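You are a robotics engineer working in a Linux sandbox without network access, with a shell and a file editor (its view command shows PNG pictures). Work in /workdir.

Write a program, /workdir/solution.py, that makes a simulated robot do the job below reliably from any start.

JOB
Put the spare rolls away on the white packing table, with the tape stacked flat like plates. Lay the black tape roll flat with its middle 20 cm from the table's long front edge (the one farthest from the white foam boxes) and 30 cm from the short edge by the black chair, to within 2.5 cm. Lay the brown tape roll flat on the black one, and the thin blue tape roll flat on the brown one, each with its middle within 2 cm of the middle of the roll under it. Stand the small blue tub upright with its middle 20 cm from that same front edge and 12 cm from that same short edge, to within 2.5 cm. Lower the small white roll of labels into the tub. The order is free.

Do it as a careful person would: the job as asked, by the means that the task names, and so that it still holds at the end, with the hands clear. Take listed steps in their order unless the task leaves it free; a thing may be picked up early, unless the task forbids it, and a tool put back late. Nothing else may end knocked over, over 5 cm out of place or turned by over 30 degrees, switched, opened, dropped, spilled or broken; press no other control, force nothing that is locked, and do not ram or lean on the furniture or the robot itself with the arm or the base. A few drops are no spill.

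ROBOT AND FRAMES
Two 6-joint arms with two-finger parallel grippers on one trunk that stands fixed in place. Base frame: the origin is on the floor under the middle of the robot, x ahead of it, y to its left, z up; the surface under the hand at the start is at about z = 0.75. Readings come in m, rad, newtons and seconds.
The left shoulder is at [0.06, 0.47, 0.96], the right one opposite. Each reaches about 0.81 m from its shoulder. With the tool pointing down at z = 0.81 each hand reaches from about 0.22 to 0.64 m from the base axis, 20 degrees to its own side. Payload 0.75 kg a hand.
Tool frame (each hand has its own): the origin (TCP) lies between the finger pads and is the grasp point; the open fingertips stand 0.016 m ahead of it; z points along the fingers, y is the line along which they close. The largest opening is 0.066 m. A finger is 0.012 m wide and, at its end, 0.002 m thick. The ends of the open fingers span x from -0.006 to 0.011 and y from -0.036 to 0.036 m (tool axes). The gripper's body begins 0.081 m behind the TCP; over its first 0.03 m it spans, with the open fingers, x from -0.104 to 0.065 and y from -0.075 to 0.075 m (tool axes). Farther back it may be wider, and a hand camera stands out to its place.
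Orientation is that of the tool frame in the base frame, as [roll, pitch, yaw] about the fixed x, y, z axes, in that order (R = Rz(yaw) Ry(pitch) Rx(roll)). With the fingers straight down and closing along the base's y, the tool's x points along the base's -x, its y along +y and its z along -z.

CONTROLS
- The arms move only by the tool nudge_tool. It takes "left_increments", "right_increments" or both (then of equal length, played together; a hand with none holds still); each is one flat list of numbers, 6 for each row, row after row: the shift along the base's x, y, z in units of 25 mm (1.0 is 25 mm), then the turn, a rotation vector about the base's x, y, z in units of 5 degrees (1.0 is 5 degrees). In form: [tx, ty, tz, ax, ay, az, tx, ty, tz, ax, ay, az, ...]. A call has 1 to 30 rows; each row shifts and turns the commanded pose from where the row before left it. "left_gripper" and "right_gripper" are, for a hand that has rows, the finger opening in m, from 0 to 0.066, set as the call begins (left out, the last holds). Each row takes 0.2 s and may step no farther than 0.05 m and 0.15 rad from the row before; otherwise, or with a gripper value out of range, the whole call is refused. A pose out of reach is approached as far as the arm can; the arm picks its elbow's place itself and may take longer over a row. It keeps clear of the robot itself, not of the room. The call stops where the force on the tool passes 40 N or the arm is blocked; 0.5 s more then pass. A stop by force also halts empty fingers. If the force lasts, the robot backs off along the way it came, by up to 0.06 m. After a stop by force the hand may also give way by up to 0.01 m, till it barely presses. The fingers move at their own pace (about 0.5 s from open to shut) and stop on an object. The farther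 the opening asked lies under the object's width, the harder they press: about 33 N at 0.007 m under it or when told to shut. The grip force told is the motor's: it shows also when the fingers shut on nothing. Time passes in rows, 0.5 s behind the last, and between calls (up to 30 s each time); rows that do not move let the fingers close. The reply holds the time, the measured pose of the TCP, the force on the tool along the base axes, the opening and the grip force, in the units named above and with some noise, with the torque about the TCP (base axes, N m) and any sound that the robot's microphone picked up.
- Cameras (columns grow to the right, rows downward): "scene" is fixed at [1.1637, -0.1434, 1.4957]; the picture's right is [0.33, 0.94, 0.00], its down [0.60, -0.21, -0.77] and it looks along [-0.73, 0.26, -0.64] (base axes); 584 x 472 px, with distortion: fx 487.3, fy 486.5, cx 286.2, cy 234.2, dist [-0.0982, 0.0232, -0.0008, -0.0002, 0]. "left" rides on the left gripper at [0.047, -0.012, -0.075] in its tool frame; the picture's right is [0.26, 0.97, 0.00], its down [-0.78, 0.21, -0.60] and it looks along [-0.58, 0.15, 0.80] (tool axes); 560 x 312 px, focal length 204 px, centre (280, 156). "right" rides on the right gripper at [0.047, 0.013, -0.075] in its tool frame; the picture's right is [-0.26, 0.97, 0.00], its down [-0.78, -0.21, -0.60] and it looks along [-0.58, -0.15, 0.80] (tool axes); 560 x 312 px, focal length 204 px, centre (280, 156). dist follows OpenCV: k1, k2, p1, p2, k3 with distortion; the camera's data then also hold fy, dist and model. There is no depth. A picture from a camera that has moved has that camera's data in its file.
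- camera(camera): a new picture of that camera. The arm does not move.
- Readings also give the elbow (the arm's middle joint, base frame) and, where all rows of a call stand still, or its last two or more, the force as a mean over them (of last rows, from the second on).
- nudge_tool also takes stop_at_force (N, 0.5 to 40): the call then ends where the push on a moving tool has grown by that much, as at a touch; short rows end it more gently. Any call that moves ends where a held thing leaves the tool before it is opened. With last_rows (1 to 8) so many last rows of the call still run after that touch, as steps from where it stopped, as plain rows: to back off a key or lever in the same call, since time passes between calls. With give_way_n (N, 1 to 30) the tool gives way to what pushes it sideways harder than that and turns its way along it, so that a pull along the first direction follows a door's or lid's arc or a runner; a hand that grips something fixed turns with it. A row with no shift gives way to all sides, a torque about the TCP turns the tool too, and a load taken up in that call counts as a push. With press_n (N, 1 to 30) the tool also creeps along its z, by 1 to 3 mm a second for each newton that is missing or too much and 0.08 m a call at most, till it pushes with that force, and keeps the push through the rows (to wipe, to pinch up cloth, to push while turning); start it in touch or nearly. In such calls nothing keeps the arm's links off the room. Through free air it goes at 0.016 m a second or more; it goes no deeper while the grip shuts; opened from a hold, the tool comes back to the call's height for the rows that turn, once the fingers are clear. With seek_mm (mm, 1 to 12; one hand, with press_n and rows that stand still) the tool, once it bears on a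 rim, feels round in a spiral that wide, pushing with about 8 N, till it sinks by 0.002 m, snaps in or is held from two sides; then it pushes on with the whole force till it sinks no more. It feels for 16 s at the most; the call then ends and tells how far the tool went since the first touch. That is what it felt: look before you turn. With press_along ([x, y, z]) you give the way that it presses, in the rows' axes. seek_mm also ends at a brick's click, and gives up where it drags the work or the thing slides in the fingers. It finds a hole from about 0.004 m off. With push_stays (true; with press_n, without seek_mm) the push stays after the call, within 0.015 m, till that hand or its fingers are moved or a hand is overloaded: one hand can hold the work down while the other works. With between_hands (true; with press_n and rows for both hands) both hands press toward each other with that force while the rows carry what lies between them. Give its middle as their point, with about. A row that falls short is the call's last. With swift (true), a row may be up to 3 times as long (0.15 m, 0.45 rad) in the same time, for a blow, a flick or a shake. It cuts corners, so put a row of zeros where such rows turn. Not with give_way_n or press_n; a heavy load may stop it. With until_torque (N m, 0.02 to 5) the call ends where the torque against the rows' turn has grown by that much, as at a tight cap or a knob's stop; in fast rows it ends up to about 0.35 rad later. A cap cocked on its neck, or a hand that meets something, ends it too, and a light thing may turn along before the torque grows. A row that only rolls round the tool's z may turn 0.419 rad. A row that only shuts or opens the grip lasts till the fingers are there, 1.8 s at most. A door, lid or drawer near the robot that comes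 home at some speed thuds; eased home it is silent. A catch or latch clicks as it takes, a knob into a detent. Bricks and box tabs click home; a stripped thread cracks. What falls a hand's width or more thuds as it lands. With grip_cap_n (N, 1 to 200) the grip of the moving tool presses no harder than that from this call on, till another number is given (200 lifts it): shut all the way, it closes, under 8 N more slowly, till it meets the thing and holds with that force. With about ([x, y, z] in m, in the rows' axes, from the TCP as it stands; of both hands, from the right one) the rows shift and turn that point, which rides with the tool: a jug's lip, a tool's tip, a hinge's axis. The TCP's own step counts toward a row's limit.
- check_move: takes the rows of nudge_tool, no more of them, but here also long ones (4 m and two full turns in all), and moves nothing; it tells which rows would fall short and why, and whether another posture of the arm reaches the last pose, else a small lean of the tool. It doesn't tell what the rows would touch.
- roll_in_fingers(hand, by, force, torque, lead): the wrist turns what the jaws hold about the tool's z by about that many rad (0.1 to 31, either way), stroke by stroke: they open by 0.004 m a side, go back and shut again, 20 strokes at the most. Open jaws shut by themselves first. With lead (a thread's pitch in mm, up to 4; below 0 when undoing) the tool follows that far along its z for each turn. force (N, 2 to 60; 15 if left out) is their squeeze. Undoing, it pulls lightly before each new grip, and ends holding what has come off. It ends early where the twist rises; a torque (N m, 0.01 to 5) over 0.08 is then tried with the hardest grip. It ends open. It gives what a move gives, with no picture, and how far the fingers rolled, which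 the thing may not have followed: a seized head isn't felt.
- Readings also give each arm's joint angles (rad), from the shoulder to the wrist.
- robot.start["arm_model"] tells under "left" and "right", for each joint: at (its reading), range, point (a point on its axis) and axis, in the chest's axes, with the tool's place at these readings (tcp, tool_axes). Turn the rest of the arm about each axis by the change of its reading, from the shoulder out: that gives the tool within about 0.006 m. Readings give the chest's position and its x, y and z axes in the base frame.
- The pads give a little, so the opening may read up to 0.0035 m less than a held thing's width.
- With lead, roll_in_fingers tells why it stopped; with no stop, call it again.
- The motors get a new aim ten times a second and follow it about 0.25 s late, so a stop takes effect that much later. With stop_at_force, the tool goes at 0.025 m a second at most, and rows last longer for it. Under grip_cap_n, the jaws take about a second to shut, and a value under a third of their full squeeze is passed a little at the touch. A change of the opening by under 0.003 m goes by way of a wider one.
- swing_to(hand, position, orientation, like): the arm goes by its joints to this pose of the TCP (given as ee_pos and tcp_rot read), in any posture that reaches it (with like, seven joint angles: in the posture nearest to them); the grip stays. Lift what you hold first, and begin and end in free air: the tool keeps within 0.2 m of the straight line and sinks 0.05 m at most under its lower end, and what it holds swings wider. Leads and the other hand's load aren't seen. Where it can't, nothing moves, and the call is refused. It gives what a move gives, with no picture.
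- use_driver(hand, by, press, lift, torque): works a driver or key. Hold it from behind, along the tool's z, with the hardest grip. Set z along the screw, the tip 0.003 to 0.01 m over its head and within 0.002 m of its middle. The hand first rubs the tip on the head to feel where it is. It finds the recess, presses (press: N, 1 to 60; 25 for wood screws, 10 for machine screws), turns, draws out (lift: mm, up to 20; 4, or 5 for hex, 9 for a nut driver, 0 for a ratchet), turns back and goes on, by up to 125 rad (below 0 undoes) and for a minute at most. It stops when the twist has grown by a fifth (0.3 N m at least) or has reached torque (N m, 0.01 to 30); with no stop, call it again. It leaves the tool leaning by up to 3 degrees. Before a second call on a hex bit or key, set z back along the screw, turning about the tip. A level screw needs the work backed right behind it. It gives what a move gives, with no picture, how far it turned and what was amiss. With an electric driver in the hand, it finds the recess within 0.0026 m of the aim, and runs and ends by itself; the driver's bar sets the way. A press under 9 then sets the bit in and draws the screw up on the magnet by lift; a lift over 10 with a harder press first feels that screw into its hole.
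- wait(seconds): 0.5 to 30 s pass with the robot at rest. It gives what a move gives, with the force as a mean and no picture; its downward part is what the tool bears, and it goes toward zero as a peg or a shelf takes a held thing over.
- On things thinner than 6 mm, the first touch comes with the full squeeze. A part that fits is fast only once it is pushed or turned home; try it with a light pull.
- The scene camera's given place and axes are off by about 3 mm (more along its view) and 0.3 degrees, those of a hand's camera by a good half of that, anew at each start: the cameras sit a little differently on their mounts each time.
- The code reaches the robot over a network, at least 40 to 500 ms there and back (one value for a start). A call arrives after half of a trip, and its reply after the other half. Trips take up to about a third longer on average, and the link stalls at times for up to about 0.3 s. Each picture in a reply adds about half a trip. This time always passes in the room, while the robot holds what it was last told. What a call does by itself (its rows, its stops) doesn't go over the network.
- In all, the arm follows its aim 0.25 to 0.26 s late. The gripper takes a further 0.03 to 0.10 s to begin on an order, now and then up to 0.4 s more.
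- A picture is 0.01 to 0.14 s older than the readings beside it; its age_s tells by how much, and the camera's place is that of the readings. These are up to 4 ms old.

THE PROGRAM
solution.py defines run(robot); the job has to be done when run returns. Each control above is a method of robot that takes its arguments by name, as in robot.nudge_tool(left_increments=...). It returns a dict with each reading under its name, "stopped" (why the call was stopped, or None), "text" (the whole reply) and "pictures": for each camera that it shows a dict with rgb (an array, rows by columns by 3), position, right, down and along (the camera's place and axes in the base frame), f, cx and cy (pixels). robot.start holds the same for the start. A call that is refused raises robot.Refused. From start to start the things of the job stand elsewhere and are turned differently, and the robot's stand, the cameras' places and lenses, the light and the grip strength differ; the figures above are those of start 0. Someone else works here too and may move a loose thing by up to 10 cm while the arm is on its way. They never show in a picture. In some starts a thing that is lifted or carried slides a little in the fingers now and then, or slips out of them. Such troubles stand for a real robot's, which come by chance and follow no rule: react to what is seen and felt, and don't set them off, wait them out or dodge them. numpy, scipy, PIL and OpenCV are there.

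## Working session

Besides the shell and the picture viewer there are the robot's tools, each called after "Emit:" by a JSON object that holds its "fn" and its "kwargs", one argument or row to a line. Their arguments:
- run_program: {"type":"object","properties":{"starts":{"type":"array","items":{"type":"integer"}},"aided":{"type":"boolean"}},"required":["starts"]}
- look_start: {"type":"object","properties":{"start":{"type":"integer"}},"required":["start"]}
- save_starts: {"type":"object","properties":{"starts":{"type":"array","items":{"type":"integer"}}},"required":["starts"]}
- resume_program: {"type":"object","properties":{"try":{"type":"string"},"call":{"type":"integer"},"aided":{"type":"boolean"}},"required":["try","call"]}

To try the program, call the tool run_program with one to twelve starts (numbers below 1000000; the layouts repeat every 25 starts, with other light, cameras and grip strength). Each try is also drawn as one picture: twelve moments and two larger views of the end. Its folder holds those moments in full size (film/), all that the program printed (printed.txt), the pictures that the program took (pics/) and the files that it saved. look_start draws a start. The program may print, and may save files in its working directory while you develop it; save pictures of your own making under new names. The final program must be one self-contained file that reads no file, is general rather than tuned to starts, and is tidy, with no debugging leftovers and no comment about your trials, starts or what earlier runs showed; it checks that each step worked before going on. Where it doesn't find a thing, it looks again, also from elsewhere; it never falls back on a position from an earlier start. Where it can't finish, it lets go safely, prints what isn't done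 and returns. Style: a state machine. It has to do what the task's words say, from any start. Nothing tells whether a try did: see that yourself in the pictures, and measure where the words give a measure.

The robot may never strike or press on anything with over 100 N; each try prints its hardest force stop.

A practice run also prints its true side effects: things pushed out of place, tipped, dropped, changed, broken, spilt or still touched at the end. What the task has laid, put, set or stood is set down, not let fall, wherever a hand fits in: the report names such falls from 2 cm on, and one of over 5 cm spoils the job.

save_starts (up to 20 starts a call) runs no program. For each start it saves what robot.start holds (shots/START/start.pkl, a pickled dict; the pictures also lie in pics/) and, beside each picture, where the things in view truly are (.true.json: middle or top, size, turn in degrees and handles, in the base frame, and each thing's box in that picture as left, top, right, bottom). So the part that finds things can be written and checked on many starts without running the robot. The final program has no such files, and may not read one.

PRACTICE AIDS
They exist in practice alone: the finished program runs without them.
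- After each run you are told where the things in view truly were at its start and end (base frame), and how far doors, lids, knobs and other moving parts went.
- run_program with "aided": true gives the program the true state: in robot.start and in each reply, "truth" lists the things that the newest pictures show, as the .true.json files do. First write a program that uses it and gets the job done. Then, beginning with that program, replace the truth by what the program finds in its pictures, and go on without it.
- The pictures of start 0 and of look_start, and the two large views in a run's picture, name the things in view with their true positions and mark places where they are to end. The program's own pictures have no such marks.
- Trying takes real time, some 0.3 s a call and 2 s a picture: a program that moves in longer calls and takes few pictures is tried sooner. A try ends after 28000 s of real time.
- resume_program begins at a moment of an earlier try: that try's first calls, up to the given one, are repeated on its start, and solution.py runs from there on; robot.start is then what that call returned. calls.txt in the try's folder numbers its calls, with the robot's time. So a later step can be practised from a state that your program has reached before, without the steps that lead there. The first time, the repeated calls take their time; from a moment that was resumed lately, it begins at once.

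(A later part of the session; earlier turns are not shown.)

```bash
cd /workdir && ls && wc -l src/*.py && cat tmp/dev.sh tmp/build.sh tmp/states.sh
```

```text
pics
runs
shots
solution.py
src
start0
tmp
  461 src/a_vision.py
  203 src/b_scene.py
  234 src/c_arm.py
  219 src/d_plan.py
   89 src/dev.py
  408 src/e_job.py
   29 src/scen.py
 1643 total
cat /workdir/src/[a-z]_*.py > /workdir/tmp/sol.py; cat /workdir/tmp/sol.py /workdir/src/dev.py > /workdir/solution.py
cat /workdir/src/[a-z]_*.py > /workdir/tmp/sol.py
for d in "$@"; do echo "== $d: $(grep -E '^[0-9]+s #|^    [a-z]|STOPPED|Not done|Traceback' $d/log.txt | sed -E 's/^[0-9]+s #[0-9]+ //; s/^    (black|brown|blue tape|blue tub|roll of labels).* (left|right) (final|ASIDE) cost ([0-9.]+) tilt ([0-9]+).*/[\1 \2 \3 \4 t\5]/; s/^ +STOPPED call ([0-9]+).*\): (.{20}).*/STOP#\1(\2)/' | tr '\n' ' ' | sed -e 's/survey choose //g; s/approach descend grip lift carry align lower check_rest release withdraw/OK/g')"; done
```

```bash
cd /workdir && cat src/a_vision.py
```

```text
"""Stack three rolls of tape and put a roll of labels into a tub on the packing table.

The scene camera finds the table's edges and the five things. The hand cameras
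correct every grasp and every set-down. A state machine picks the next step from
what it sees, so a thing that was moved or that slipped is found and taken again.
"""
from collections import Counter
from dataclasses import dataclass, field, replace
from functools import cache

import cv2
import numpy as np
from scipy.ndimage import gaussian_filter1d, map_coordinates, maximum_filter1d
from scipy.optimize import least_squares
from scipy.spatial.transform import Rotation

UP = np.array([0.0, 0.0, 1.0])
TABLE_Z = 0.75
SEARCH_AREA = ((0.15, 0.82), (-0.5, 0.62))
CELL = 0.01
TUB_FLOOR = 0.004
DOUBTFUL, FOUND, SURE = 0.4, 0.55, 0.75     # levels of a fit's quality
PLATFORM = np.array([[-0.18, -0.61, 0.79], [0.18, 0.61, 0.84]])


# ---------------------------------------------------------------- geometry

def turn(vector):
    """Rotation matrix of a rotation vector."""
    return Rotation.from_rotvec(vector).as_matrix()


def turn_vector(matrix):
    return Rotation.from_matrix(matrix).as_rotvec()


def turn_about(axis, angle):
    """Rotation matrices about the x, y or z axis (0, 1 or 2) for any array of angles."""
    i, j = (axis + 1) % 3, (axis + 2) % 3
    matrix = np.zeros(np.shape(angle) + (3, 3))
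    matrix[..., axis, axis] = 1
    matrix[..., i, i] = matrix[..., j, j] = np.cos(angle)
    matrix[..., j, i], matrix[..., i, j] = np.sin(angle), -np.sin(angle)
    return matrix


def yaw_matrix(angle):
    return turn_about(2, angle)


def turn_onto(a, b):
    """Shortest rotation that takes the unit vector a to the unit vector b."""
    axis = np.cross(a, b)
    sine = np.linalg.norm(axis)
    return turn(axis / max(sine, 1e-9) * np.arctan2(sine, a @ b))


def unit(v):
    return v / np.maximum(np.linalg.norm(v, axis=-1, keepdims=True), 1e-9)


def ramp(x, zero, one):
    return np.clip((x - zero) / (one - zero), 0.0, 1.0)


def grid(*ranges):
    return np.stack(np.meshgrid(*ranges, indexing="ij"), -1).reshape(-1, len(ranges))


def flat_shifts(reach, step):
    steps = np.arange(-round(reach / step), round(reach / step) + 1) * step
    return grid(steps, steps, [0.0])


def frame(axes, position):
    """Poses as 4 x 4 matrices."""
    pose = np.zeros(np.broadcast_shapes(np.shape(axes)[:-2], np.shape(position)[:-1]) + (4, 4))
    pose[..., :3, :3], pose[..., :3, 3], pose[..., 3, 3] = axes, position, 1
    return pose


def shifted(pose, shift):
    return frame(pose[..., :3, :3], pose[..., :3, 3] + shift)


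def backed_off(pose, distance):
    """A tool pose drawn back along its fingers."""
    return shifted(pose, -distance * pose[..., :3, 2])


def placed_at(pose, points):
    return points @ np.swapaxes(pose[..., :3, :3], -1, -2) + pose[..., None, :3, 3]


def step_between(a, b):
    """Shift and rotation vector from pose a to pose b."""
    return b[:3, 3] - a[:3, 3], turn_vector(b[:3, :3] @ a[:3, :3].T)


def poses_between(a, b, parts):
    shift, rotation = step_between(a, b)
    return frame(turn(parts[:, None] * rotation) @ a[:3, :3], a[:3, 3] + parts[:, None] * shift)


# ---------------------------------------------------------------- the things

@dataclass(frozen=True)
class Shape:
    """An upright solid whose section is a rounded rectangle (a circle for the rolls)."""
    name: str
    colour: str
    height: float
    radius: float               # of the corners, at the top
    bore: float = 0.0           # inner radius of a roll
    core: float = 0.0           # outer radius of a roll's cardboard core
    straight: tuple = (0.0, 0.0)  # half lengths of the straight sides
    taper: tuple = (0.0, 0.0)   # how much narrower the foot is, on each side

    @property
    def is_round(self):
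        return self.straight == (0.0, 0.0)

    @property
    def wall(self):
        return self.radius - self.bore if self.is_round else 0.002

    @property
    def extent(self):
        return float(np.hypot(*self.straight) + self.radius)

    @cache
    def loops(self):
        """Points round the outer edges of the top and of the foot, and their outward normals."""
        half = UP * self.height / 2
        if self.is_round:
            angle = np.linspace(0, 2 * np.pi, 56, endpoint=False)
            normal = np.c_[np.cos(angle), np.sin(angle), 0 * angle]
            return normal * self.radius + half, normal * self.radius - half, normal
        signs = np.array([[1, 1, 0], [-1, 1, 0], [-1, -1, 0], [1, -1, 0]])
        spots, normals = [], []
        for k in range(4):
            for angle in (k + np.linspace(0, 1, 5)) * np.pi / 2:
                spots.append(signs[k])
                normals.append([np.cos(angle), np.sin(angle), 0.0])
            for part in np.linspace(0, 1, int(self.straight[k % 2] / 0.0035))[1:-1]:
                spots.append(signs[k] + part * (signs[(k + 1) % 4] - signs[k]))
                normals.append(normals[-1])
        spots, normal = np.array(spots), np.array(normals)
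        top = spots * [*self.straight, 0] + self.radius * normal
        return top + half, top - spots * [*self.taper, 0] - half, normal


BLACK = Shape("black tape roll", "black", 0.048, 0.0575, bore=0.038, core=0.0413)
BROWN = Shape("brown tape roll", "brown", 0.048, 0.0535, bore=0.038, core=0.038)
BLUE = Shape("blue tape roll", "blue", 0.025, 0.056, bore=0.038, core=0.0413)
LABELS = Shape("roll of labels", "paper", 0.074, 0.027, bore=0.011, core=0.013)
TUB = Shape("blue tub", "navy", 0.088, 0.011, straight=(0.054, 0.028), taper=(0.006, 0.008))
TAPES = (BLACK, BROWN, BLUE)
SHAPES = (*TAPES, TUB, LABELS)


@dataclass
class Thing:
    """A shape at a pose, how much of its edges lay in view, and how well those matched."""
    shape: Shape
    centre: np.ndarray
    axes: np.ndarray = field(default_factory=lambda: np.eye(3))
    quality: float = 0.0
    shown: float = 0.0

    @property
    def pose(self):
        return frame(self.axes, self.centre)

    def at(self, pose):
        return replace(self, centre=pose[:3, 3], axes=pose[:3, :3])

    @property
    def lean(self):
        return float(np.arccos(np.clip(self.axes[2, 2], -1, 1)))

    def moved(self, rotation, about, shift=0.0):
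        return replace(self, centre=about + rotation @ (self.centre - about) + shift,
                       axes=rotation @ self.axes)

    @property
    def foot(self):
        return float(self.hull()[:, 2].min())

    @property
    def top(self):
        return float(self.hull()[:, 2].max())

    def offset_from(self, point):
        return float(np.hypot(*(self.centre[:2] - point[:2])))

    def distance(self, points, hollow=True):
        """Signed distance of points from this thing's wall, or from all of its volume."""
        shape = self.shape
        local = (points - self.centre) @ self.axes
        down = np.clip(0.5 - local[..., 2:] / shape.height, 0, 1)
        corner = abs(local[..., :2]) - shape.straight + down * shape.taper
        across = (np.linalg.norm(np.maximum(corner, 0), axis=-1)
                  + np.minimum(corner.max(-1), 0) - shape.radius)
        if hollow:
            across = np.maximum(across, -across - shape.wall)
        beyond = abs(local[..., 2]) - shape.height / 2
        return (np.hypot(np.maximum(across, 0), np.maximum(beyond, 0))
                + np.minimum(np.maximum(across, beyond), 0))

    def hull(self):
        return self.centre + np.vstack(self.shape.loops()[:2]) @ self.axes.T

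    def edges(self, eye):
        """The edges seen from eye, as (colour, points, tangents, way into that colour)."""
        shape, axes = self.shape, self.axes
        if shape.is_round and (eye - self.centre) @ axes[:, 2] < 0:
            axes = axes * [1, -1, -1]
        eye = (eye - self.centre) @ axes
        top, foot, normal = shape.loops()
        half = UP * shape.height / 2
        along = np.cross(UP, normal)
        facing = np.sum(np.cross(along, top - foot) * (eye - top), 1)
        side = facing > 0
        at_top, at_foot = side != (eye[2] > half[2]), side != (eye[2] < -half[2])
        parts = [(top[at_top], along[at_top]), (foot[at_foot], along[at_foot])]
        for i in np.flatnonzero(side != np.roll(side, -1)):
            j = (i + 1) % len(side)
            w = facing[i] / (facing[i] - facing[j])
            a, b = top[i] + w * (top[j] - top[i]), foot[i] + w * (foot[j] - foot[i])
            steps = np.linspace(0.15, 0.85, int(shape.height / 0.008))[:, None]
            parts.append((a + steps * (b - a), np.tile(unit(b - a), (len(steps), 1))))
        outline, outline_along = (np.vstack(p) for p in zip(*parts))
        if shape is LABELS:
            found = [("paper", top, along, -normal),
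                     ("brown", normal * shape.core + half, along, -normal)]
        else:
            found = [(shape.colour, outline, outline_along, -outline)]
        if shape.is_round and shape is not LABELS:
            upper, lower = normal * shape.bore + half, normal * shape.bore - half
            through = lower + (eye - lower) * shape.height / (eye[2] + half[2])
            far = np.hypot(*through.T[:2]) < shape.bore - 0.004
            through = upper + (upper - eye) * shape.height / max(eye[2] - half[2], 1e-3)
            near = np.hypot(*through.T[:2]) < shape.bore
            found.append(("brown", lower[far], along[far], normal[far]))
            if shape is BROWN:
                found.append(("dim", upper[~near], along[~near], -normal[~near]))
                found.append(("brown", upper[near], along[near], normal[near]))
            elif shape is BLACK:
                found.append(("brown", normal * shape.core + half, along, -normal))
            else:
                found.append(("blue", normal * shape.core + half, along, normal))
        result = []
        for colour, p, tangent, hint in found:
            across = unit(np.cross(tangent, eye - p))
            across *= np.sign(np.sum(across * hint, 1))[:, None]
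            result.append((colour, self.centre + p @ axes.T, tangent @ axes.T, across @ axes.T))
        return result


def standing(shape, xy, foot=TABLE_Z, yaw=0.0):
    return Thing(shape, np.array([xy[0], xy[1], foot + shape.height / 2]), yaw_matrix(yaw))


def rests_on(thing, under):
    """Whether a roll lies flat on another one, or the labels are down in the tub."""
    if under.shape is TUB:
        return (thing.shape is LABELS and under.lean < 0.3 and thing.foot < under.top - 0.03
                and under.distance(thing.centre, hollow=False) < 0)
    return (thing.lean < 0.15 and abs(thing.foot - under.top) < 0.012
            and thing.offset_from(under.centre) < under.shape.radius)


# ---------------------------------------------------------------- pictures

COLOURS = ("black", "brown", "blue", "navy", "paper", "dim")


class Picture:
    """A camera picture, white-balanced on the table, with a soft mask for each colour."""

    def __init__(self, shot):
        self.eye = np.array(shot["position"], float)
        self.axes = Rotation.from_matrix([shot["right"], shot["down"], shot["along"]]).as_matrix()
        self.focal = np.array([shot["f"], shot.get("fy", shot["f"])])
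        self.middle = np.array([shot["cx"], shot["cy"]]) - 0.5
        self.distortion = np.array(shot.get("dist", np.zeros(5)), float)
        rgb = cv2.GaussianBlur(np.asarray(shot["rgb"], np.float32), (0, 0), 0.6)
        self.size = np.array(rgb.shape[1::-1])
        self.hidden = np.zeros(rgb.shape[:2], np.uint8)
        self.tone = rgb / self.table_white(rgb)
        r, g, b = np.moveaxis(self.tone, 2, 0)
        light = (r + g + b) / 3
        warmth = (r - b) / (r + b + 0.1)
        hue = (g - r) / (np.maximum(b - r, 0) + 0.02)
        bluish = ramp(-warmth, 0.05, 0.14)
        masks = {
            "black": ramp(light, 0.6, 0.42) * ramp(abs(warmth), 0.17, 0.1),
            "brown": ramp(warmth, 0.07, 0.15),
            "blue": bluish * ramp(hue, 0.12, 0.22) * ramp(hue, 0.75, 0.55),
            "navy": bluish * ramp(hue, 0.24, 0.14),
            "paper": np.maximum(ramp(light + 4 * warmth, 1.02, 1.2) * ramp(light, 0.55, 0.7),
                                ramp(warmth, 0.015, 0.04) * ramp(warmth, 0.16, 0.11) * ramp(light, 0.3, 0.45)),
            "dim": ramp(light, 0.48, 0.3),
        }
        self.masks = np.stack([masks[name] for name in COLOURS])
        # Shade tints both sides of an edge alike, so edges also go by the step in warmth.
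        self.levels = np.stack([masks[name] * (1 - 2 * warmth) if name in ("blue", "navy") else
                                masks[name] + 4 * np.clip(warmth, -0.06, 0.07) * (name == "brown")
                                for name in COLOURS])
        self.light, self.green = light, g - (r + b) / 2
        self.glare = cv2.erode((rgb.min(2) > 240).astype(np.uint8), np.ones((5, 5), np.uint8)) > 0
        self.bare = (light > 0.45) & (abs(warmth) < 0.08)

    def correct(self, motion):
        """Move the camera to where it truly is."""
        self.eye, self.axes = placed_at(motion, self.eye[None])[0], self.axes @ motion[:3, :3].T

    def table_white(self, rgb):
        spots = grid(np.arange(0.22, 0.8, 0.005), np.arange(-0.3, 0.75, 0.005), [TABLE_Z])
        pixels = self.project(spots)
        u, v = np.unique(np.round(pixels[self.shows(pixels)]).astype(int), axis=0).T
        seen = rgb[v, u] if len(u) > 200 else rgb.reshape(-1, 3)
        light = seen.min(1)
        return np.maximum(np.median(seen[light >= 0.8 * np.percentile(light, 95)], 0), 1.0)

    def project(self, points):
        x, y, depth = np.moveaxis((points - self.eye) @ self.axes.T, -1, 0)
        depth = np.maximum(depth, 2e-3)
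        x, y = x / depth, y / depth
        k1, k2, p1, p2, k3 = self.distortion
        r2 = np.minimum(x * x + y * y, 1.2)
        gain = 1 + r2 * (k1 + r2 * (k2 + r2 * k3))
        bent = np.stack([x * gain + 2 * p1 * x * y + p2 * (r2 + 2 * x * x),
                         y * gain + 2 * p2 * x * y + p1 * (r2 + 2 * y * y)], -1)
        return bent * self.focal + self.middle

    def cell(self, pixels):
        u, v = np.moveaxis(np.clip(np.round(pixels), 0, self.size - 1).astype(int), -1, 0)
        return v, u

    def shows(self, pixels, hidden=None):
        inside = np.all((pixels > 2) & (pixels < self.size - 3), -1)
        return inside & ((self.hidden if hidden is None else hidden)[self.cell(pixels)] == 0)

    def washes_out(self, pixels, colour):
        """Where an edge of white paper is lost in an overexposed patch."""
        return self.glare[self.cell(pixels)] & (colour == COLOURS.index("paper"))

    def cover(self, mask, points, margin=2):
        """Paint the convex body spanned by points into mask."""
        outline = cv2.convexHull(np.clip(self.project(points), -4000, 4000).astype(np.int32))
        cv2.fillConvexPoly(mask, outline, 1)
        cv2.polylines(mask, [outline], True, 1, 2 * margin + 1)

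    def pixel_size(self, point):
        return float(np.linalg.norm(point - self.eye) / self.focal[0])

    def hidden_from(self, thing, others):
        """Mask of what the robot and the other things hide of this thing."""
        mask = self.hidden.copy()
        for other in others:
            apart = other.centre - thing.centre
            stacked = np.hypot(*apart[:2]) < 0.04
            if stacked:
                in_front = other.shape is LABELS or (apart[2] > 0 and thing.shape is not LABELS)
            else:
                in_front = apart[:2] @ (self.eye - (other.centre + thing.centre) / 2)[:2] > 0
            if in_front:
                self.cover(mask, other.hull(), 1)
            elif stacked and thing.shape in TAPES:      # its core looks like the one below
                seam = thing.shape.loops()[2] * thing.shape.bore - UP * thing.shape.height / 2
                cv2.polylines(mask, [self.project(placed_at(thing.pose, seam)).astype(np.int32)], True, 1, 5)
        return mask


# ---------------------------------------------------------------- fitting things to pictures

def edge_table(picture, thing):
    """All edge samples of a thing in flat arrays: colour index, point, tangent, inward way."""
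    edges = thing.edges(picture.eye)
    colour = np.concatenate([np.full(len(p), COLOURS.index(c)) for c, p, _, _ in edges])
    return (colour, *(np.vstack([edge[k] for edge in edges]) for k in (1, 2, 3)))


def blend(match, seen, colour):
    """One figure for how well the edges match: every colour that is in view must show."""
    of_colour = colour[:, None] == np.unique(colour)
    shown = (1.0 * seen) @ of_colour
    share = ((match * seen) @ of_colour + 0.6) / (shown + 3)
    weight = shown / (shown + 4) + 0.01
    return np.exp(np.sum(weight * np.log(share), -1) / weight.sum(-1))


def scan(picture, thing, shifts, hidden):
    """The best of the given shifts of a thing, by the colours on both sides of its edges."""
    colour, points, _, inward = (column[::2] for column in edge_table(picture, thing))
    offset = inward * max(0.004, 1.5 * picture.pixel_size(thing.centre))
    points = points + shifts[:, None]
    inner, outer = picture.project(points + offset), picture.project(points - offset)
    seen = picture.shows(inner, hidden) & picture.shows(outer, hidden)
    seen &= ~picture.washes_out((inner + outer) / 2, colour)
    match = picture.masks[(colour, *picture.cell(inner))]
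    match = match * (1 - 0.8 * picture.masks[(colour, *picture.cell(outer))])
    score = blend(match, seen, colour)
    best = np.argmax(score * np.exp(-np.sum(shifts ** 2, 1) / 0.12 ** 2))
    return replace(thing, centre=thing.centre + shifts[best], quality=float(score[best]))


def measure_edges(picture, thing, hidden, reach):
    """Look across each edge for the colour step: points, normals, offsets (px), strengths."""
    colour, points, tangent, inward = edge_table(picture, thing)
    pixels = picture.project(points)
    normal = unit(picture.project(points + 1e-4 * tangent) - pixels)[:, ::-1] * [1, -1]
    normal *= np.sign(np.sum(normal * (picture.project(points + 1e-4 * inward) - pixels), 1))[:, None]
    pad = 4 if picture.pixel_size(thing.centre) < 0.0015 else 3
    steps = np.arange(-int(2 * reach) - pad, int(2 * reach) + pad + 1) / 2
    line = pixels[:, None] + steps[:, None] * normal[:, None]
    where = [line[..., 1], line[..., 0]]
    tone = np.stack([map_coordinates(picture.tone[..., k], where, order=1, mode="nearest")
                     for k in range(3)], -1)
    slope = np.linalg.norm(np.gradient(tone, axis=1), axis=2)
    slope = gaussian_filter1d(slope, 0.8, axis=1)
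    level = picture.levels[(colour[:, None], *picture.cell(line))]
    match = np.clip(level[:, 2 * pad:] - level[:, :-2 * pad], 0, 1)
    match *= picture.shows(line[:, pad:-pad], hidden)
    before, here, after = (slope[:, pad + k:len(steps) - pad + k] for k in (-1, 0, 1))
    match *= (here >= before) & (here >= after)
    best = np.argmax(match * np.sqrt(here) * np.exp(-0.7 * (steps[pad:-pad] / reach) ** 2), 1)
    pick = np.arange(len(best)), best
    bend = np.minimum(before[pick] - 2 * here[pick] + after[pick], -1e-6)
    offset = steps[pad:-pad][best] + np.clip(0.25 * (before[pick] - after[pick]) / bend, -0.3, 0.3)
    seen = picture.shows(pixels, hidden) & ~picture.washes_out(pixels, colour)
    return colour, points, normal, offset, ramp(match[pick], 0.1, 0.5), seen


def refine(picture, thing, hidden, prior, spread, pivot=None):
    """Fit a pose to the edges.

    spread tells how far it may be from prior: along and about the axes of pivot,
    which by default are the base's axes at the thing's middle.
    """
    pivot = frame(np.eye(3), prior.centre) if pivot is None else pivot
    axes, spread = pivot[:3, :3], np.maximum(spread, 1e-6)
    fine = max(1.0, 0.0012 / picture.pixel_size(thing.centre))
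    for reach in np.array([5, 4, 3, 2.5, 2, 2, 1.5]) * fine:
        colour, points, normal, offset, strength, seen = measure_edges(picture, thing, hidden, max(reach, 2))
        pixels = picture.project(points)
        moved = thing.pose @ np.linalg.inv(prior.pose) @ pivot
        ways = [*axes.T, *(np.cross(axis, points - moved[:3, 3]) for axis in axes.T)]
        slopes = np.stack([np.sum((picture.project(points + 1e-5 * w) - pixels) * normal, 1)
                           for w in ways], 1) / 1e-5
        strayed = (np.array(step_between(pivot, moved)) @ axes).ravel()
        step = np.zeros(6)
        for _ in range(4):
            weight = strength * seen / (1 + ((offset - slopes @ step) / (0.35 * reach)) ** 2) / 4
            normal_matrix = (slopes.T * weight) @ slopes + np.diag(spread ** -2)
            step = np.linalg.solve(normal_matrix, (slopes.T * weight) @ offset - strayed / spread ** 2)
        thing = thing.moved(turn(axes @ step[3:]), moved[:3, 3], axes @ step[:3])
    match = strength * ramp(abs(offset - slopes @ step), 1.0 + 0.8 * fine, 0.8 + 0.4 * fine)
    return replace(thing, quality=float(blend(match, seen, colour)), shown=float(seen.mean()))
```

```bash
cd /workdir && cat src/b_scene.py src/c_arm.py
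```

```text
# ---------------------------------------------------------------- reading the scene

@dataclass
class Table:
    """The corner between the front edge and the short edge on the robot's right."""
    corner: np.ndarray
    yaw: float

    def spot(self, from_front, from_short):
        return self.corner + yaw_matrix(self.yaw) @ [from_front, from_short, 0.0]

    def margin(self, points):
        """How far points lie inside of these two edges."""
        return np.min(((points - self.corner) @ yaw_matrix(self.yaw))[..., :2], -1)


def edge_steps(picture, hidden, yaw, axis, places, span):
    """Step from floor to table across lines: one row for each place, nan where hidden."""
    axes = yaw_matrix(yaw)
    points = places[:, None, None] * axes[:, axis] + span[:, None] * axes[:, 1 - axis] + UP * TABLE_Z
    pixels = picture.project(points)
    inward = 1.2 * unit(picture.project(points + 1e-3 * axes[:, axis]) - pixels)

    def across(image, width):
        inner, outer = (map_coordinates(image, [p[..., 1], p[..., 0]], order=1, mode="nearest")
                        for p in (pixels + width * inward, pixels - width * inward))
        return inner - outer

    # The table is brighter than the floor and, in the robot's shadow too, less green.
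    greener = gaussian_filter1d(across(picture.green, 1.5), 2, axis=1)
    step = across(picture.light, 1) - 8 * greener
    step *= picture.bare[picture.cell(pixels + 3 * inward)]
    return np.where(picture.shows(pixels, hidden), step, np.nan)


def find_table(picture, things):
    """The innermost long straight steps toward the robot and toward its right, or None."""
    hidden = picture.hidden.copy()
    for body in [grid(*PLATFORM.T)] + [thing.hull() for thing in things]:
        picture.cover(hidden, body)
    places = np.arange(0.05, 0.45, 0.002), np.arange(-0.62, 0.1, 0.002)
    spans = np.arange(-0.2, 0.9, 0.01), np.arange(0.22, 0.8, 0.005)

    def support(yaw, axis):
        step = edge_steps(picture, hidden, yaw, axis, places[axis], spans[axis])
        shown = np.isfinite(step).sum(1) + 8
        return (np.nansum(ramp(step, 0.03, 0.11), 1) / shown,
                np.nansum(np.clip(step, 0, 0.4), 1) / shown)

    def sharpness(yaw):
        return sum(np.max(np.prod(support(yaw, axis), 0)) for axis in (0, 1))

    yaw = max(np.radians(np.arange(-10, 10.1, 1.0)), key=sharpness)
    yaw = max(yaw + np.radians(np.arange(-0.75, 0.8, 0.125)), key=sharpness)
    corner = []
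    for axis in (0, 1):
        share, strength = support(yaw, axis)
        if share.max() < 0.4:
            return None
        inner_end = places[axis][share > 0.75 * share.max()][-1]
        near = np.flatnonzero(abs(places[axis] - inner_end + 0.002) < 0.013)
        weight = np.maximum(strength[near] - 0.7 * strength[near].max(), 0)
        corner.append(weight @ places[axis][near] / weight.sum())
    return Table(yaw_matrix(yaw) @ [*corner, TABLE_Z], float(yaw))


def fit_near(picture, guess, others, reach):
    """Fit a thing within reach of a guess; its height stays, and its lean if it lies flat."""
    hidden = picture.hidden_from(guess, others)
    found = scan(picture, guess, flat_shifts(reach, 0.005), hidden)
    lean = 0.15 if guess.lean > 0.1 else 0.0
    yaw = 0.2 if lean or not guess.shape.is_round else 0.0
    return refine(picture, found, hidden, found, [0.05, 0.05, lean / 50, lean, lean, yaw])


def search_table(picture, shape, postures, others):
    """Look all over the table for a shape in the given postures; the few best fits."""
    tell = picture.masks[COLOURS.index("brown" if shape is BLACK else shape.colour)]
    total = cv2.integral(tell * (picture.hidden == 0))
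    anchors = grid(*(np.arange(low, high, 0.05) for low, high in SEARCH_AREA), [TABLE_Z])
    box = grid([-0.025, 0.025], [-0.025, 0.025], [0, shape.height])
    pixels = picture.project(anchors[:, None] + box)
    (v0, u0), (v1, u1) = picture.cell(pixels.min(1)), picture.cell(pixels.max(1))
    share = (total[v1, u1] - total[v0, u1] - total[v1, u0] + total[v0, u0]) / ((v1 - v0) * (u1 - u0) + 1)
    guesses = []
    for anchor in anchors[share > 0.03]:
        for axes in postures:
            thing = Thing(shape, np.zeros(3), axes)
            thing.centre = anchor - UP * thing.foot
            guesses.append(scan(picture, thing, flat_shifts(0.025, 0.00625), picture.hidden))
    guesses.sort(key=lambda thing: -thing.quality)
    return [fit_near(picture, guess, others, 0.01) for guess in guesses[:5]]


def postures(shape, upset):
    """How a shape may rest: upright or, after a fall, leaning or on its side."""
    if not upset:
        return [yaw_matrix(a) for a in np.radians([0] if shape.is_round else np.arange(0, 180, 15))]
    leans = [[0, np.pi / 2, 0]]
    if shape in (BLACK, BROWN, BLUE):
        leans += [[0, lean, 0] for lean in (0.3, 0.55, 0.85, 1.15)]
    tipped = [turn(lean) for lean in leans]
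    if shape is TUB:
        tipped.append(turn([np.pi / 2, 0, 0]))
    return [yaw_matrix(a) @ axes for axes in tipped for a in np.radians(np.arange(0, 360, 20))]


def in_view(picture, thing, others):
    """The share of a thing's edges that the picture can show."""
    pixels = picture.project(edge_table(picture, thing)[1])
    return picture.shows(pixels, picture.hidden_from(thing, others)).mean()


def find_thing(picture, shape, last, others):
    """The best pose of one shape among the others: where it last was, on or in them, or anywhere."""
    def possible(thing):
        return thing.shown > 0.1 and all(
            rests_on(thing, other) or rests_on(other, thing)
            or other.distance(thing.hull(), hollow=shape is LABELS).min() > -0.009 for other in others)

    def best(found):
        return max(filter(possible, found), key=lambda thing: thing.quality + 0.2 * thing.shown,
                   default=None)

    found = [fit_near(picture, last, others, 0.01)] if last else []
    if found and found[0].quality > SURE and possible(found[0]):
        return found[0]
    if last and last.foot > TABLE_Z + 0.015:
        found.append(fit_near(picture, last, [], 0.11))
    for other in others:
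        if shape is LABELS and other.shape is TUB:
            feet = [other.foot + TUB_FLOOR]
        elif shape in TAPES and other.shape in TAPES:
            feet = [other.top, other.foot - shape.height]
        else:
            continue
        fits = [fit_near(picture, standing(shape, other.centre, foot), others, 0.045)
                for foot in feet if foot > TABLE_Z - 0.005]
        found += [fit for fit in fits if rests_on(fit, other) or rests_on(other, fit)]
    for upset in (False, True):
        thing = best(found)
        if thing and thing.quality > (FOUND if upset else SURE):
            break
        found += [thing for thing in search_table(picture, shape, postures(shape, upset), others)
                  if thing.shown > 0.35]
    thing = best(found)
    return thing if thing and thing.quality > DOUBTFUL else None


def find_things(picture, shapes, last):
    """The shapes in a picture; one that is hidden stays where it last was, with nothing shown.

    The upper ones come first: what still bears one of them cannot have gone far.
    A second round follows a change, since it then knows better what hides what.
    """
    things = dict(last)
    for _ in range(2):
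        before = dict(things)
        for shape in sorted(shapes, key=lambda shape: -before[shape].foot if shape in before else 0):
            hint = things.pop(shape, None) or last.get(shape)
            others = list(things.values())
            if hint and any(other.shown and rests_on(other, hint) for other in others):
                fit = fit_near(picture, hint, others, 0.01)
                things[shape] = fit if fit.quality > SURE else hint
            elif hint and in_view(picture, hint, others) < 0.2:
                things[shape] = replace(hint, shown=0.0)
            elif thing := find_thing(picture, shape, hint, others):
                things[shape] = thing
        if not changes(before, things):
            break
    return things


def changes(before, after):
    """The shapes that came, went or moved."""
    return [shape for shape in SHAPES if (shape in before) != (shape in after) or shape in before
            and np.linalg.norm(before[shape].centre - after[shape].centre) > 0.012]


def find_clutter(picture, table, things):
    """Over a grid on the table, the distance from whatever else shows there (below 0 inside it)."""
    hidden = picture.hidden.copy()
    for body in [grid(*PLATFORM.T)] + [thing.hull() for thing in things]:
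        picture.cover(hidden, body, 5)
    xs, ys = (np.arange(low, high + 0.1, CELL) for low, high in SEARCH_AREA)
    spots = grid(xs, ys, [TABLE_Z + 0.01])
    pixels = picture.project(spots)
    covered = cv2.erode((~picture.bare).astype(np.uint8), np.ones((3, 3), np.uint8))
    taken = picture.shows(pixels, hidden) & (covered[picture.cell(pixels)] > 0) & (table.margin(spots) > 0.03)
    taken = taken.reshape(len(xs), len(ys)).astype(np.uint8)
    outside, inside = (cv2.distanceTransform(mask, cv2.DIST_L2, 5) for mask in (1 - taken, taken))
    return np.clip(CELL * (outside - inside), -0.1, 1.0)


def fit_close_up(picture, guess, others, shifts, spread, pivot=None):
    """Fit a thing to a hand camera's picture; what the picture leaves open stays as guessed."""
    hidden = picture.hidden_from(guess, others)
    thing = scan(picture, guess, shifts, hidden)
    for _ in range(2):
        thing = refine(picture, thing, hidden, guess, spread, pivot)
    return thing


# ---------------------------------------------------------------- the arms

# One finger's outer corners in the tool frame, with y counted from half the opening.
FINGER_WEDGE = np.array([[-0.002, -0.002, 0.017], [0.011, -0.002, 0.017], [0.011, 0.001, 0.017],
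                         [-0.002, 0.001, 0.017], [0.02, 0.003, -0.031], [0.02, 0.026, -0.031],
                         [-0.012, 0.026, -0.031], [-0.021, 0.006, -0.056], [-0.021, 0.028, -0.056],
                         [0.02, 0.028, -0.062], [0.02, 0.007, -0.062], [0.0, 0.007, -0.075]])
FINGER_KNUCKLE = np.array([[x, y, z] for y in (0.005, 0.028) for x, z in
                           ((0.02, -0.036), (0.026, -0.043), (0.0285, -0.05), (0.026, -0.056),
                            (0.021, -0.06), (0.0, -0.075), (0.0, -0.04))])
HAND_BOXES = (grid([-0.035, 0.035], [-0.078, 0.078], [-0.075, -0.125]),
              grid([-0.107, 0.07], [-0.035, 0.035], [-0.075, -0.15]),
              grid([-0.045, 0.045], [-0.04, 0.04], [-0.12, -0.23]))
TOOL_IN_WRIST = np.array([[0.0, 0.0, 1.0], [0.0, 1.0, 0.0], [-1.0, 0.0, 0.0]])
# Joints: waist, lift of the upper arm, bend of the elbow, then the wrist's roll, pitch and twist.
FRICTION = np.array([0.003, 0.02, 0.009, 0.002, 0.004, 0.002])      # how far each trails its aim
ERROR_SPREAD = np.r_[np.radians([1, 0.7, 0.7, 3, 2, 3]), 0.01, 0.01]
LONGEST_REACH = 0.598
WIDE_OPEN = 0.066
TRAVEL_Z = 1.0


def on_both_fingers(points, opening):
    return [(points + [0, opening / 2, 0]) * [1, side, 1] for side in (1, -1)]


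class Arm:
    """One arm. Its poses are given in the scene camera's frame.

    The joints' readings are off by errors that the hand camera's sightings reveal,
    and the joints trail their aims, so every aim leads by the friction and the sag.
    """

    def __init__(self, robot, side):
        self.robot, self.side = robot, side
        model = robot.start["arm_model"][side]
        points = np.array([*model["point"], model["tcp"]]) + robot.start["chest position"]
        self.shoulder = points[1]
        self.upper, self.fore, self.hand = np.linalg.norm(np.diff(points[1::2], axis=0), axis=1)
        self.outward = np.sign(self.shoulder[1])
        self.errors = np.zeros(8)       # six joint errors, and the shift to the scene camera's frame
        self.sightings = []
        self.heading, self.sag = np.zeros(6), np.zeros(6)
        self.take(robot.start)
        self.aim = self.reading
        self.parked = False

    def take(self, reply):
        axes = Rotation.from_euler("xyz", reply[self.side + "_tcp_rot"]).as_matrix()
        self.reading = frame(axes, reply[self.side + "_ee_pos"])
        self.joints = self.solve(self.reading)
        self.gap = reply[self.side + "_finger_gap"]

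    # -- geometry

    def forward(self, joints):
        waist, lift, bend, roll, pitch, twist = np.moveaxis(joints, -1, 0)
        upper = yaw_matrix(waist) @ turn_about(1, -lift)
        fore = upper @ turn_about(1, bend)
        axes = fore @ turn_about(0, roll) @ turn_about(1, pitch) @ turn_about(0, twist) @ TOOL_IN_WRIST
        return frame(axes, self.shoulder + self.upper * upper[..., 0] + self.fore * fore[..., 0]
                     + self.hand * axes[..., 2])

    def wrist_from_shoulder(self, pose):
        return backed_off(pose, self.hand)[..., :3, 3] - self.shoulder

    def solve(self, pose, limit=0.605):
        """Joints for tool poses; a wrist beyond the limit is drawn in at the same height."""
        x, y, z = np.moveaxis(self.wrist_from_shoulder(pose), -1, 0)
        out = np.minimum(np.hypot(x, y), np.sqrt(np.maximum(limit ** 2 - z * z, 0.01)))
        cosine = (out * out + z * z - self.upper ** 2 - self.fore ** 2) / (2 * self.upper * self.fore)
        waist, bend = np.arctan2(y, x), np.arccos(np.clip(cosine, -1, 1))
        lift = np.arctan2(z, out) + np.arctan2(self.fore * np.sin(bend),
                                               self.upper + self.fore * np.cos(bend))
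        m = turn_about(1, lift - bend) @ yaw_matrix(-waist) @ pose[..., :3, :3] @ TOOL_IN_WRIST.T
        return np.stack([waist, lift, bend, np.arctan2(m[..., 1, 0], -m[..., 2, 0]),
                         np.arccos(np.clip(m[..., 0, 0], -1, 1)),
                         np.arctan2(m[..., 0, 1], m[..., 0, 2])], -1)

    def true_pose(self, joints, errors):
        return shifted(self.forward(joints + errors[:6]), np.r_[errors[6:], 0])

    @property
    def pose(self):
        return self.true_pose(self.joints, self.errors)

    def joints_for(self, pose):
        return self.solve(shifted(pose, -np.r_[self.errors[6:], 0]), LONGEST_REACH) - self.errors[:6]

    def strain(self, pose):
        """How awkward tool poses are for this arm; infinite where it cannot take them."""
        _, lift, _, roll, pitch, twist = np.moveaxis(self.joints_for(pose), -1, 0)
        reach = np.linalg.norm(self.wrist_from_shoulder(pose) - np.r_[self.errors[6:], 0], axis=-1)
        room = np.linalg.norm(pose[..., :2, 3] - self.shoulder[:2], axis=-1)
        limits = np.stack([(reach - 0.545) / 0.048, (0.24 - room) / 0.07, (0.28 - lift) / 0.095,
                           (pitch - 1.9) / 0.22, (0.7 - pitch) / 0.35, (abs(roll) - 0.8) / 0.8,
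                           (abs(twist) - 2.2) / 0.65])
        tilt = np.arccos(np.clip(-pose[..., 2, 2], -1, 1))
        cost = np.sum(np.maximum(limits, 0) ** 2, 0) + 0.8 * tilt ** 2 + 0.1 * roll ** 2 + 0.03 * twist ** 2
        return np.where(limits.max(0) > 1, np.inf, cost)

    def finger_parts(self):
        return [placed_at(self.pose, finger) for part in (FINGER_WEDGE, FINGER_KNUCKLE)
                for finger in on_both_fingers(part, self.gap)]

    def body_parts(self):
        """Convex bodies that enclose the whole arm."""
        waist, lift = self.joints[:2]
        elbow = self.shoulder + self.upper * (yaw_matrix(waist) @ turn_about(1, -lift))[:, 0]
        chain = self.shoulder - 0.1 * UP, self.shoulder, elbow, backed_off(self.pose, self.hand)[:3, 3]
        ball = 0.06 * unit(grid(*[[-1.0, 0.0, 1.0]] * 3))
        links = [np.vstack([a + ball, b + ball]) for a, b in zip(chain, chain[1:])]
        return links + [placed_at(self.pose, box) for box in HAND_BOXES] + self.finger_parts()

    # -- the hand camera

    def picture(self):
        picture = Picture(self.robot.camera(camera=self.side)["pictures"][self.side])
        picture.correct(self.pose @ np.linalg.inv(self.reading))
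        for part in self.finger_parts():
            picture.cover(picture.hidden, part, 4)
        return picture

    def calibrate(self, picture, pairs):
        """Fit the errors to all things seen so far; pairs hold (seen by the hand, known)."""
        before = self.pose
        for seen, known in pairs:
            loose = {TUB: [0.005, 0.005, 0.003, 0.03, 0.03, 0.06],
                     LABELS: [0.003, 0.003, 0.003, 0.08, 0.08, np.inf]}
            spread = np.array(loose.get(seen.shape, [0.003, 0.003, 0.002, 0.015, 0.015, np.inf]))
            self.sightings.append((self.joints, np.linalg.inv(before) @ seen.pose, known.pose,
                                   spread / seen.shown))
        if not pairs:
            return
        joints, in_tool, known, spread = (np.array(column) for column in zip(*self.sightings))

        def misfit(scaled):
            seen = self.true_pose(joints, scaled * ERROR_SPREAD) @ in_tool
            turned = turn_vector(seen[:, :3, :3] @ np.swapaxes(known[:, :3, :3], 1, 2))
            return np.r_[scaled, (np.c_[seen[:, :3, 3] - known[:, :3, 3], turned] / spread).ravel()]

        self.errors = least_squares(misfit, self.errors / ERROR_SPREAD, loss="soft_l1").x * ERROR_SPREAD
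        picture.correct(self.pose @ np.linalg.inv(before))

    # -- moving

    def send(self, aims, opening=None):
        """Play the aims as rows. False if the robot stopped on the way."""
        rows = []
        for aim in aims:
            shift, rotation = step_between(self.aim, aim)
            parts = int(max(np.linalg.norm(shift) / 0.048, np.linalg.norm(rotation) / 0.145)) + 1
            rows += [np.r_[shift / 0.025, rotation / np.radians(5)] / parts] * parts
            self.aim = aim
        grip = {} if opening is None else {self.side + "_gripper": opening}
        for first in range(0, len(rows), 30):
            increments = {self.side + "_increments": np.concatenate(rows[first:first + 30]).tolist()}
            reply = self.robot.nudge_tool(**increments, **grip)
            self.take(reply)
            if reply["stopped"]:
                self.aim, self.heading = self.forward(self.joints + self.sag), np.zeros(6)
                return False
        return True

    def drive(self, path, free=True):
        """Go through joint readings. In free air the miss at the end tells the sag."""
        aims, anchor = [], self.joints
        for joints in path:
            moving = abs(joints - anchor) > 0.002
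            self.heading = np.where(moving, np.sign(joints - anchor), self.heading)
            anchor = np.where(moving, joints, anchor)
            aims.append(self.forward(joints + self.sag + self.heading * FRICTION))
        self.parked = False
        if not self.send(aims):
            return False
        if free:
            self.sag = np.clip(self.sag + path[-1] - self.joints, -0.12, 0.12)
        return True

    def go(self, *poses, pace=0.02, free=True):
        """Go in straight lines, at pace metres a row."""
        path, last = [], self.pose
        for pose in poses:
            shift, rotation = step_between(last, pose)
            rows = int(max(np.linalg.norm(shift), 0.25 * np.linalg.norm(rotation)) / pace) + 1
            path += list(self.joints_for(poses_between(last, pose, np.arange(1, rows + 1) / rows)))
            last = pose
        return self.drive(path, free)

    def miss(self, pose):
        return pose[:3, 3] - self.pose[:3, 3]

    def settle(self, pose, within=0.0025):
        """Go to a pose in free air and correct what is left."""
        for _ in range(4):
            if not self.go(pose, pace=0.015):
                return False
            if np.linalg.norm(self.miss(pose)) < within:
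                break
        return np.linalg.norm(self.miss(pose)) < 0.008

    def swing(self, joints):
        """Turn the joints evenly; for the long ways high above the table."""
        change = joints - self.joints
        shift, _ = step_between(self.reading, self.forward(joints))
        rows = int(max(abs(change).max(), abs(change[0] - change[5]), 3 * np.linalg.norm(shift)) / 0.12) + 1
        return self.drive(self.joints + np.outer(np.arange(1, rows + 1) / rows, change))

    def high_above(self, pose):
        return shifted(pose, UP * max(TRAVEL_Z - pose[2, 3], 0))

    def travel(self, pose):
        """Go up, across and down to a pose."""
        if self.pose[2, 3] < TRAVEL_Z - 0.03 and not self.go(self.high_above(self.pose), pace=0.035):
            return False
        return self.swing(self.joints_for(self.high_above(pose))) and self.go(pose, pace=0.03)

    def pointing_down(self, waist, out, height):
        axes = yaw_matrix(waist)
        position = self.shoulder + out * axes[:, 0] + UP * (height - self.shoulder[2])
        return frame(axes * [-1, 1, -1], position)

    def park(self):
        """Fold the arm beside the robot, out of the scene camera's and the other arm's way."""
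        if not self.parked:
            self.parked = self.travel(self.pointing_down(self.outward * 1.45, 0.22, TRAVEL_Z + 0.03))
        return self.parked

    def grip(self, opening):
        """Set the fingers, with the arm at ease where it stands."""
        at_ease = self.forward(self.joints + self.sag + self.heading * FRICTION)
        return self.send([at_ease] * 4, opening)
```

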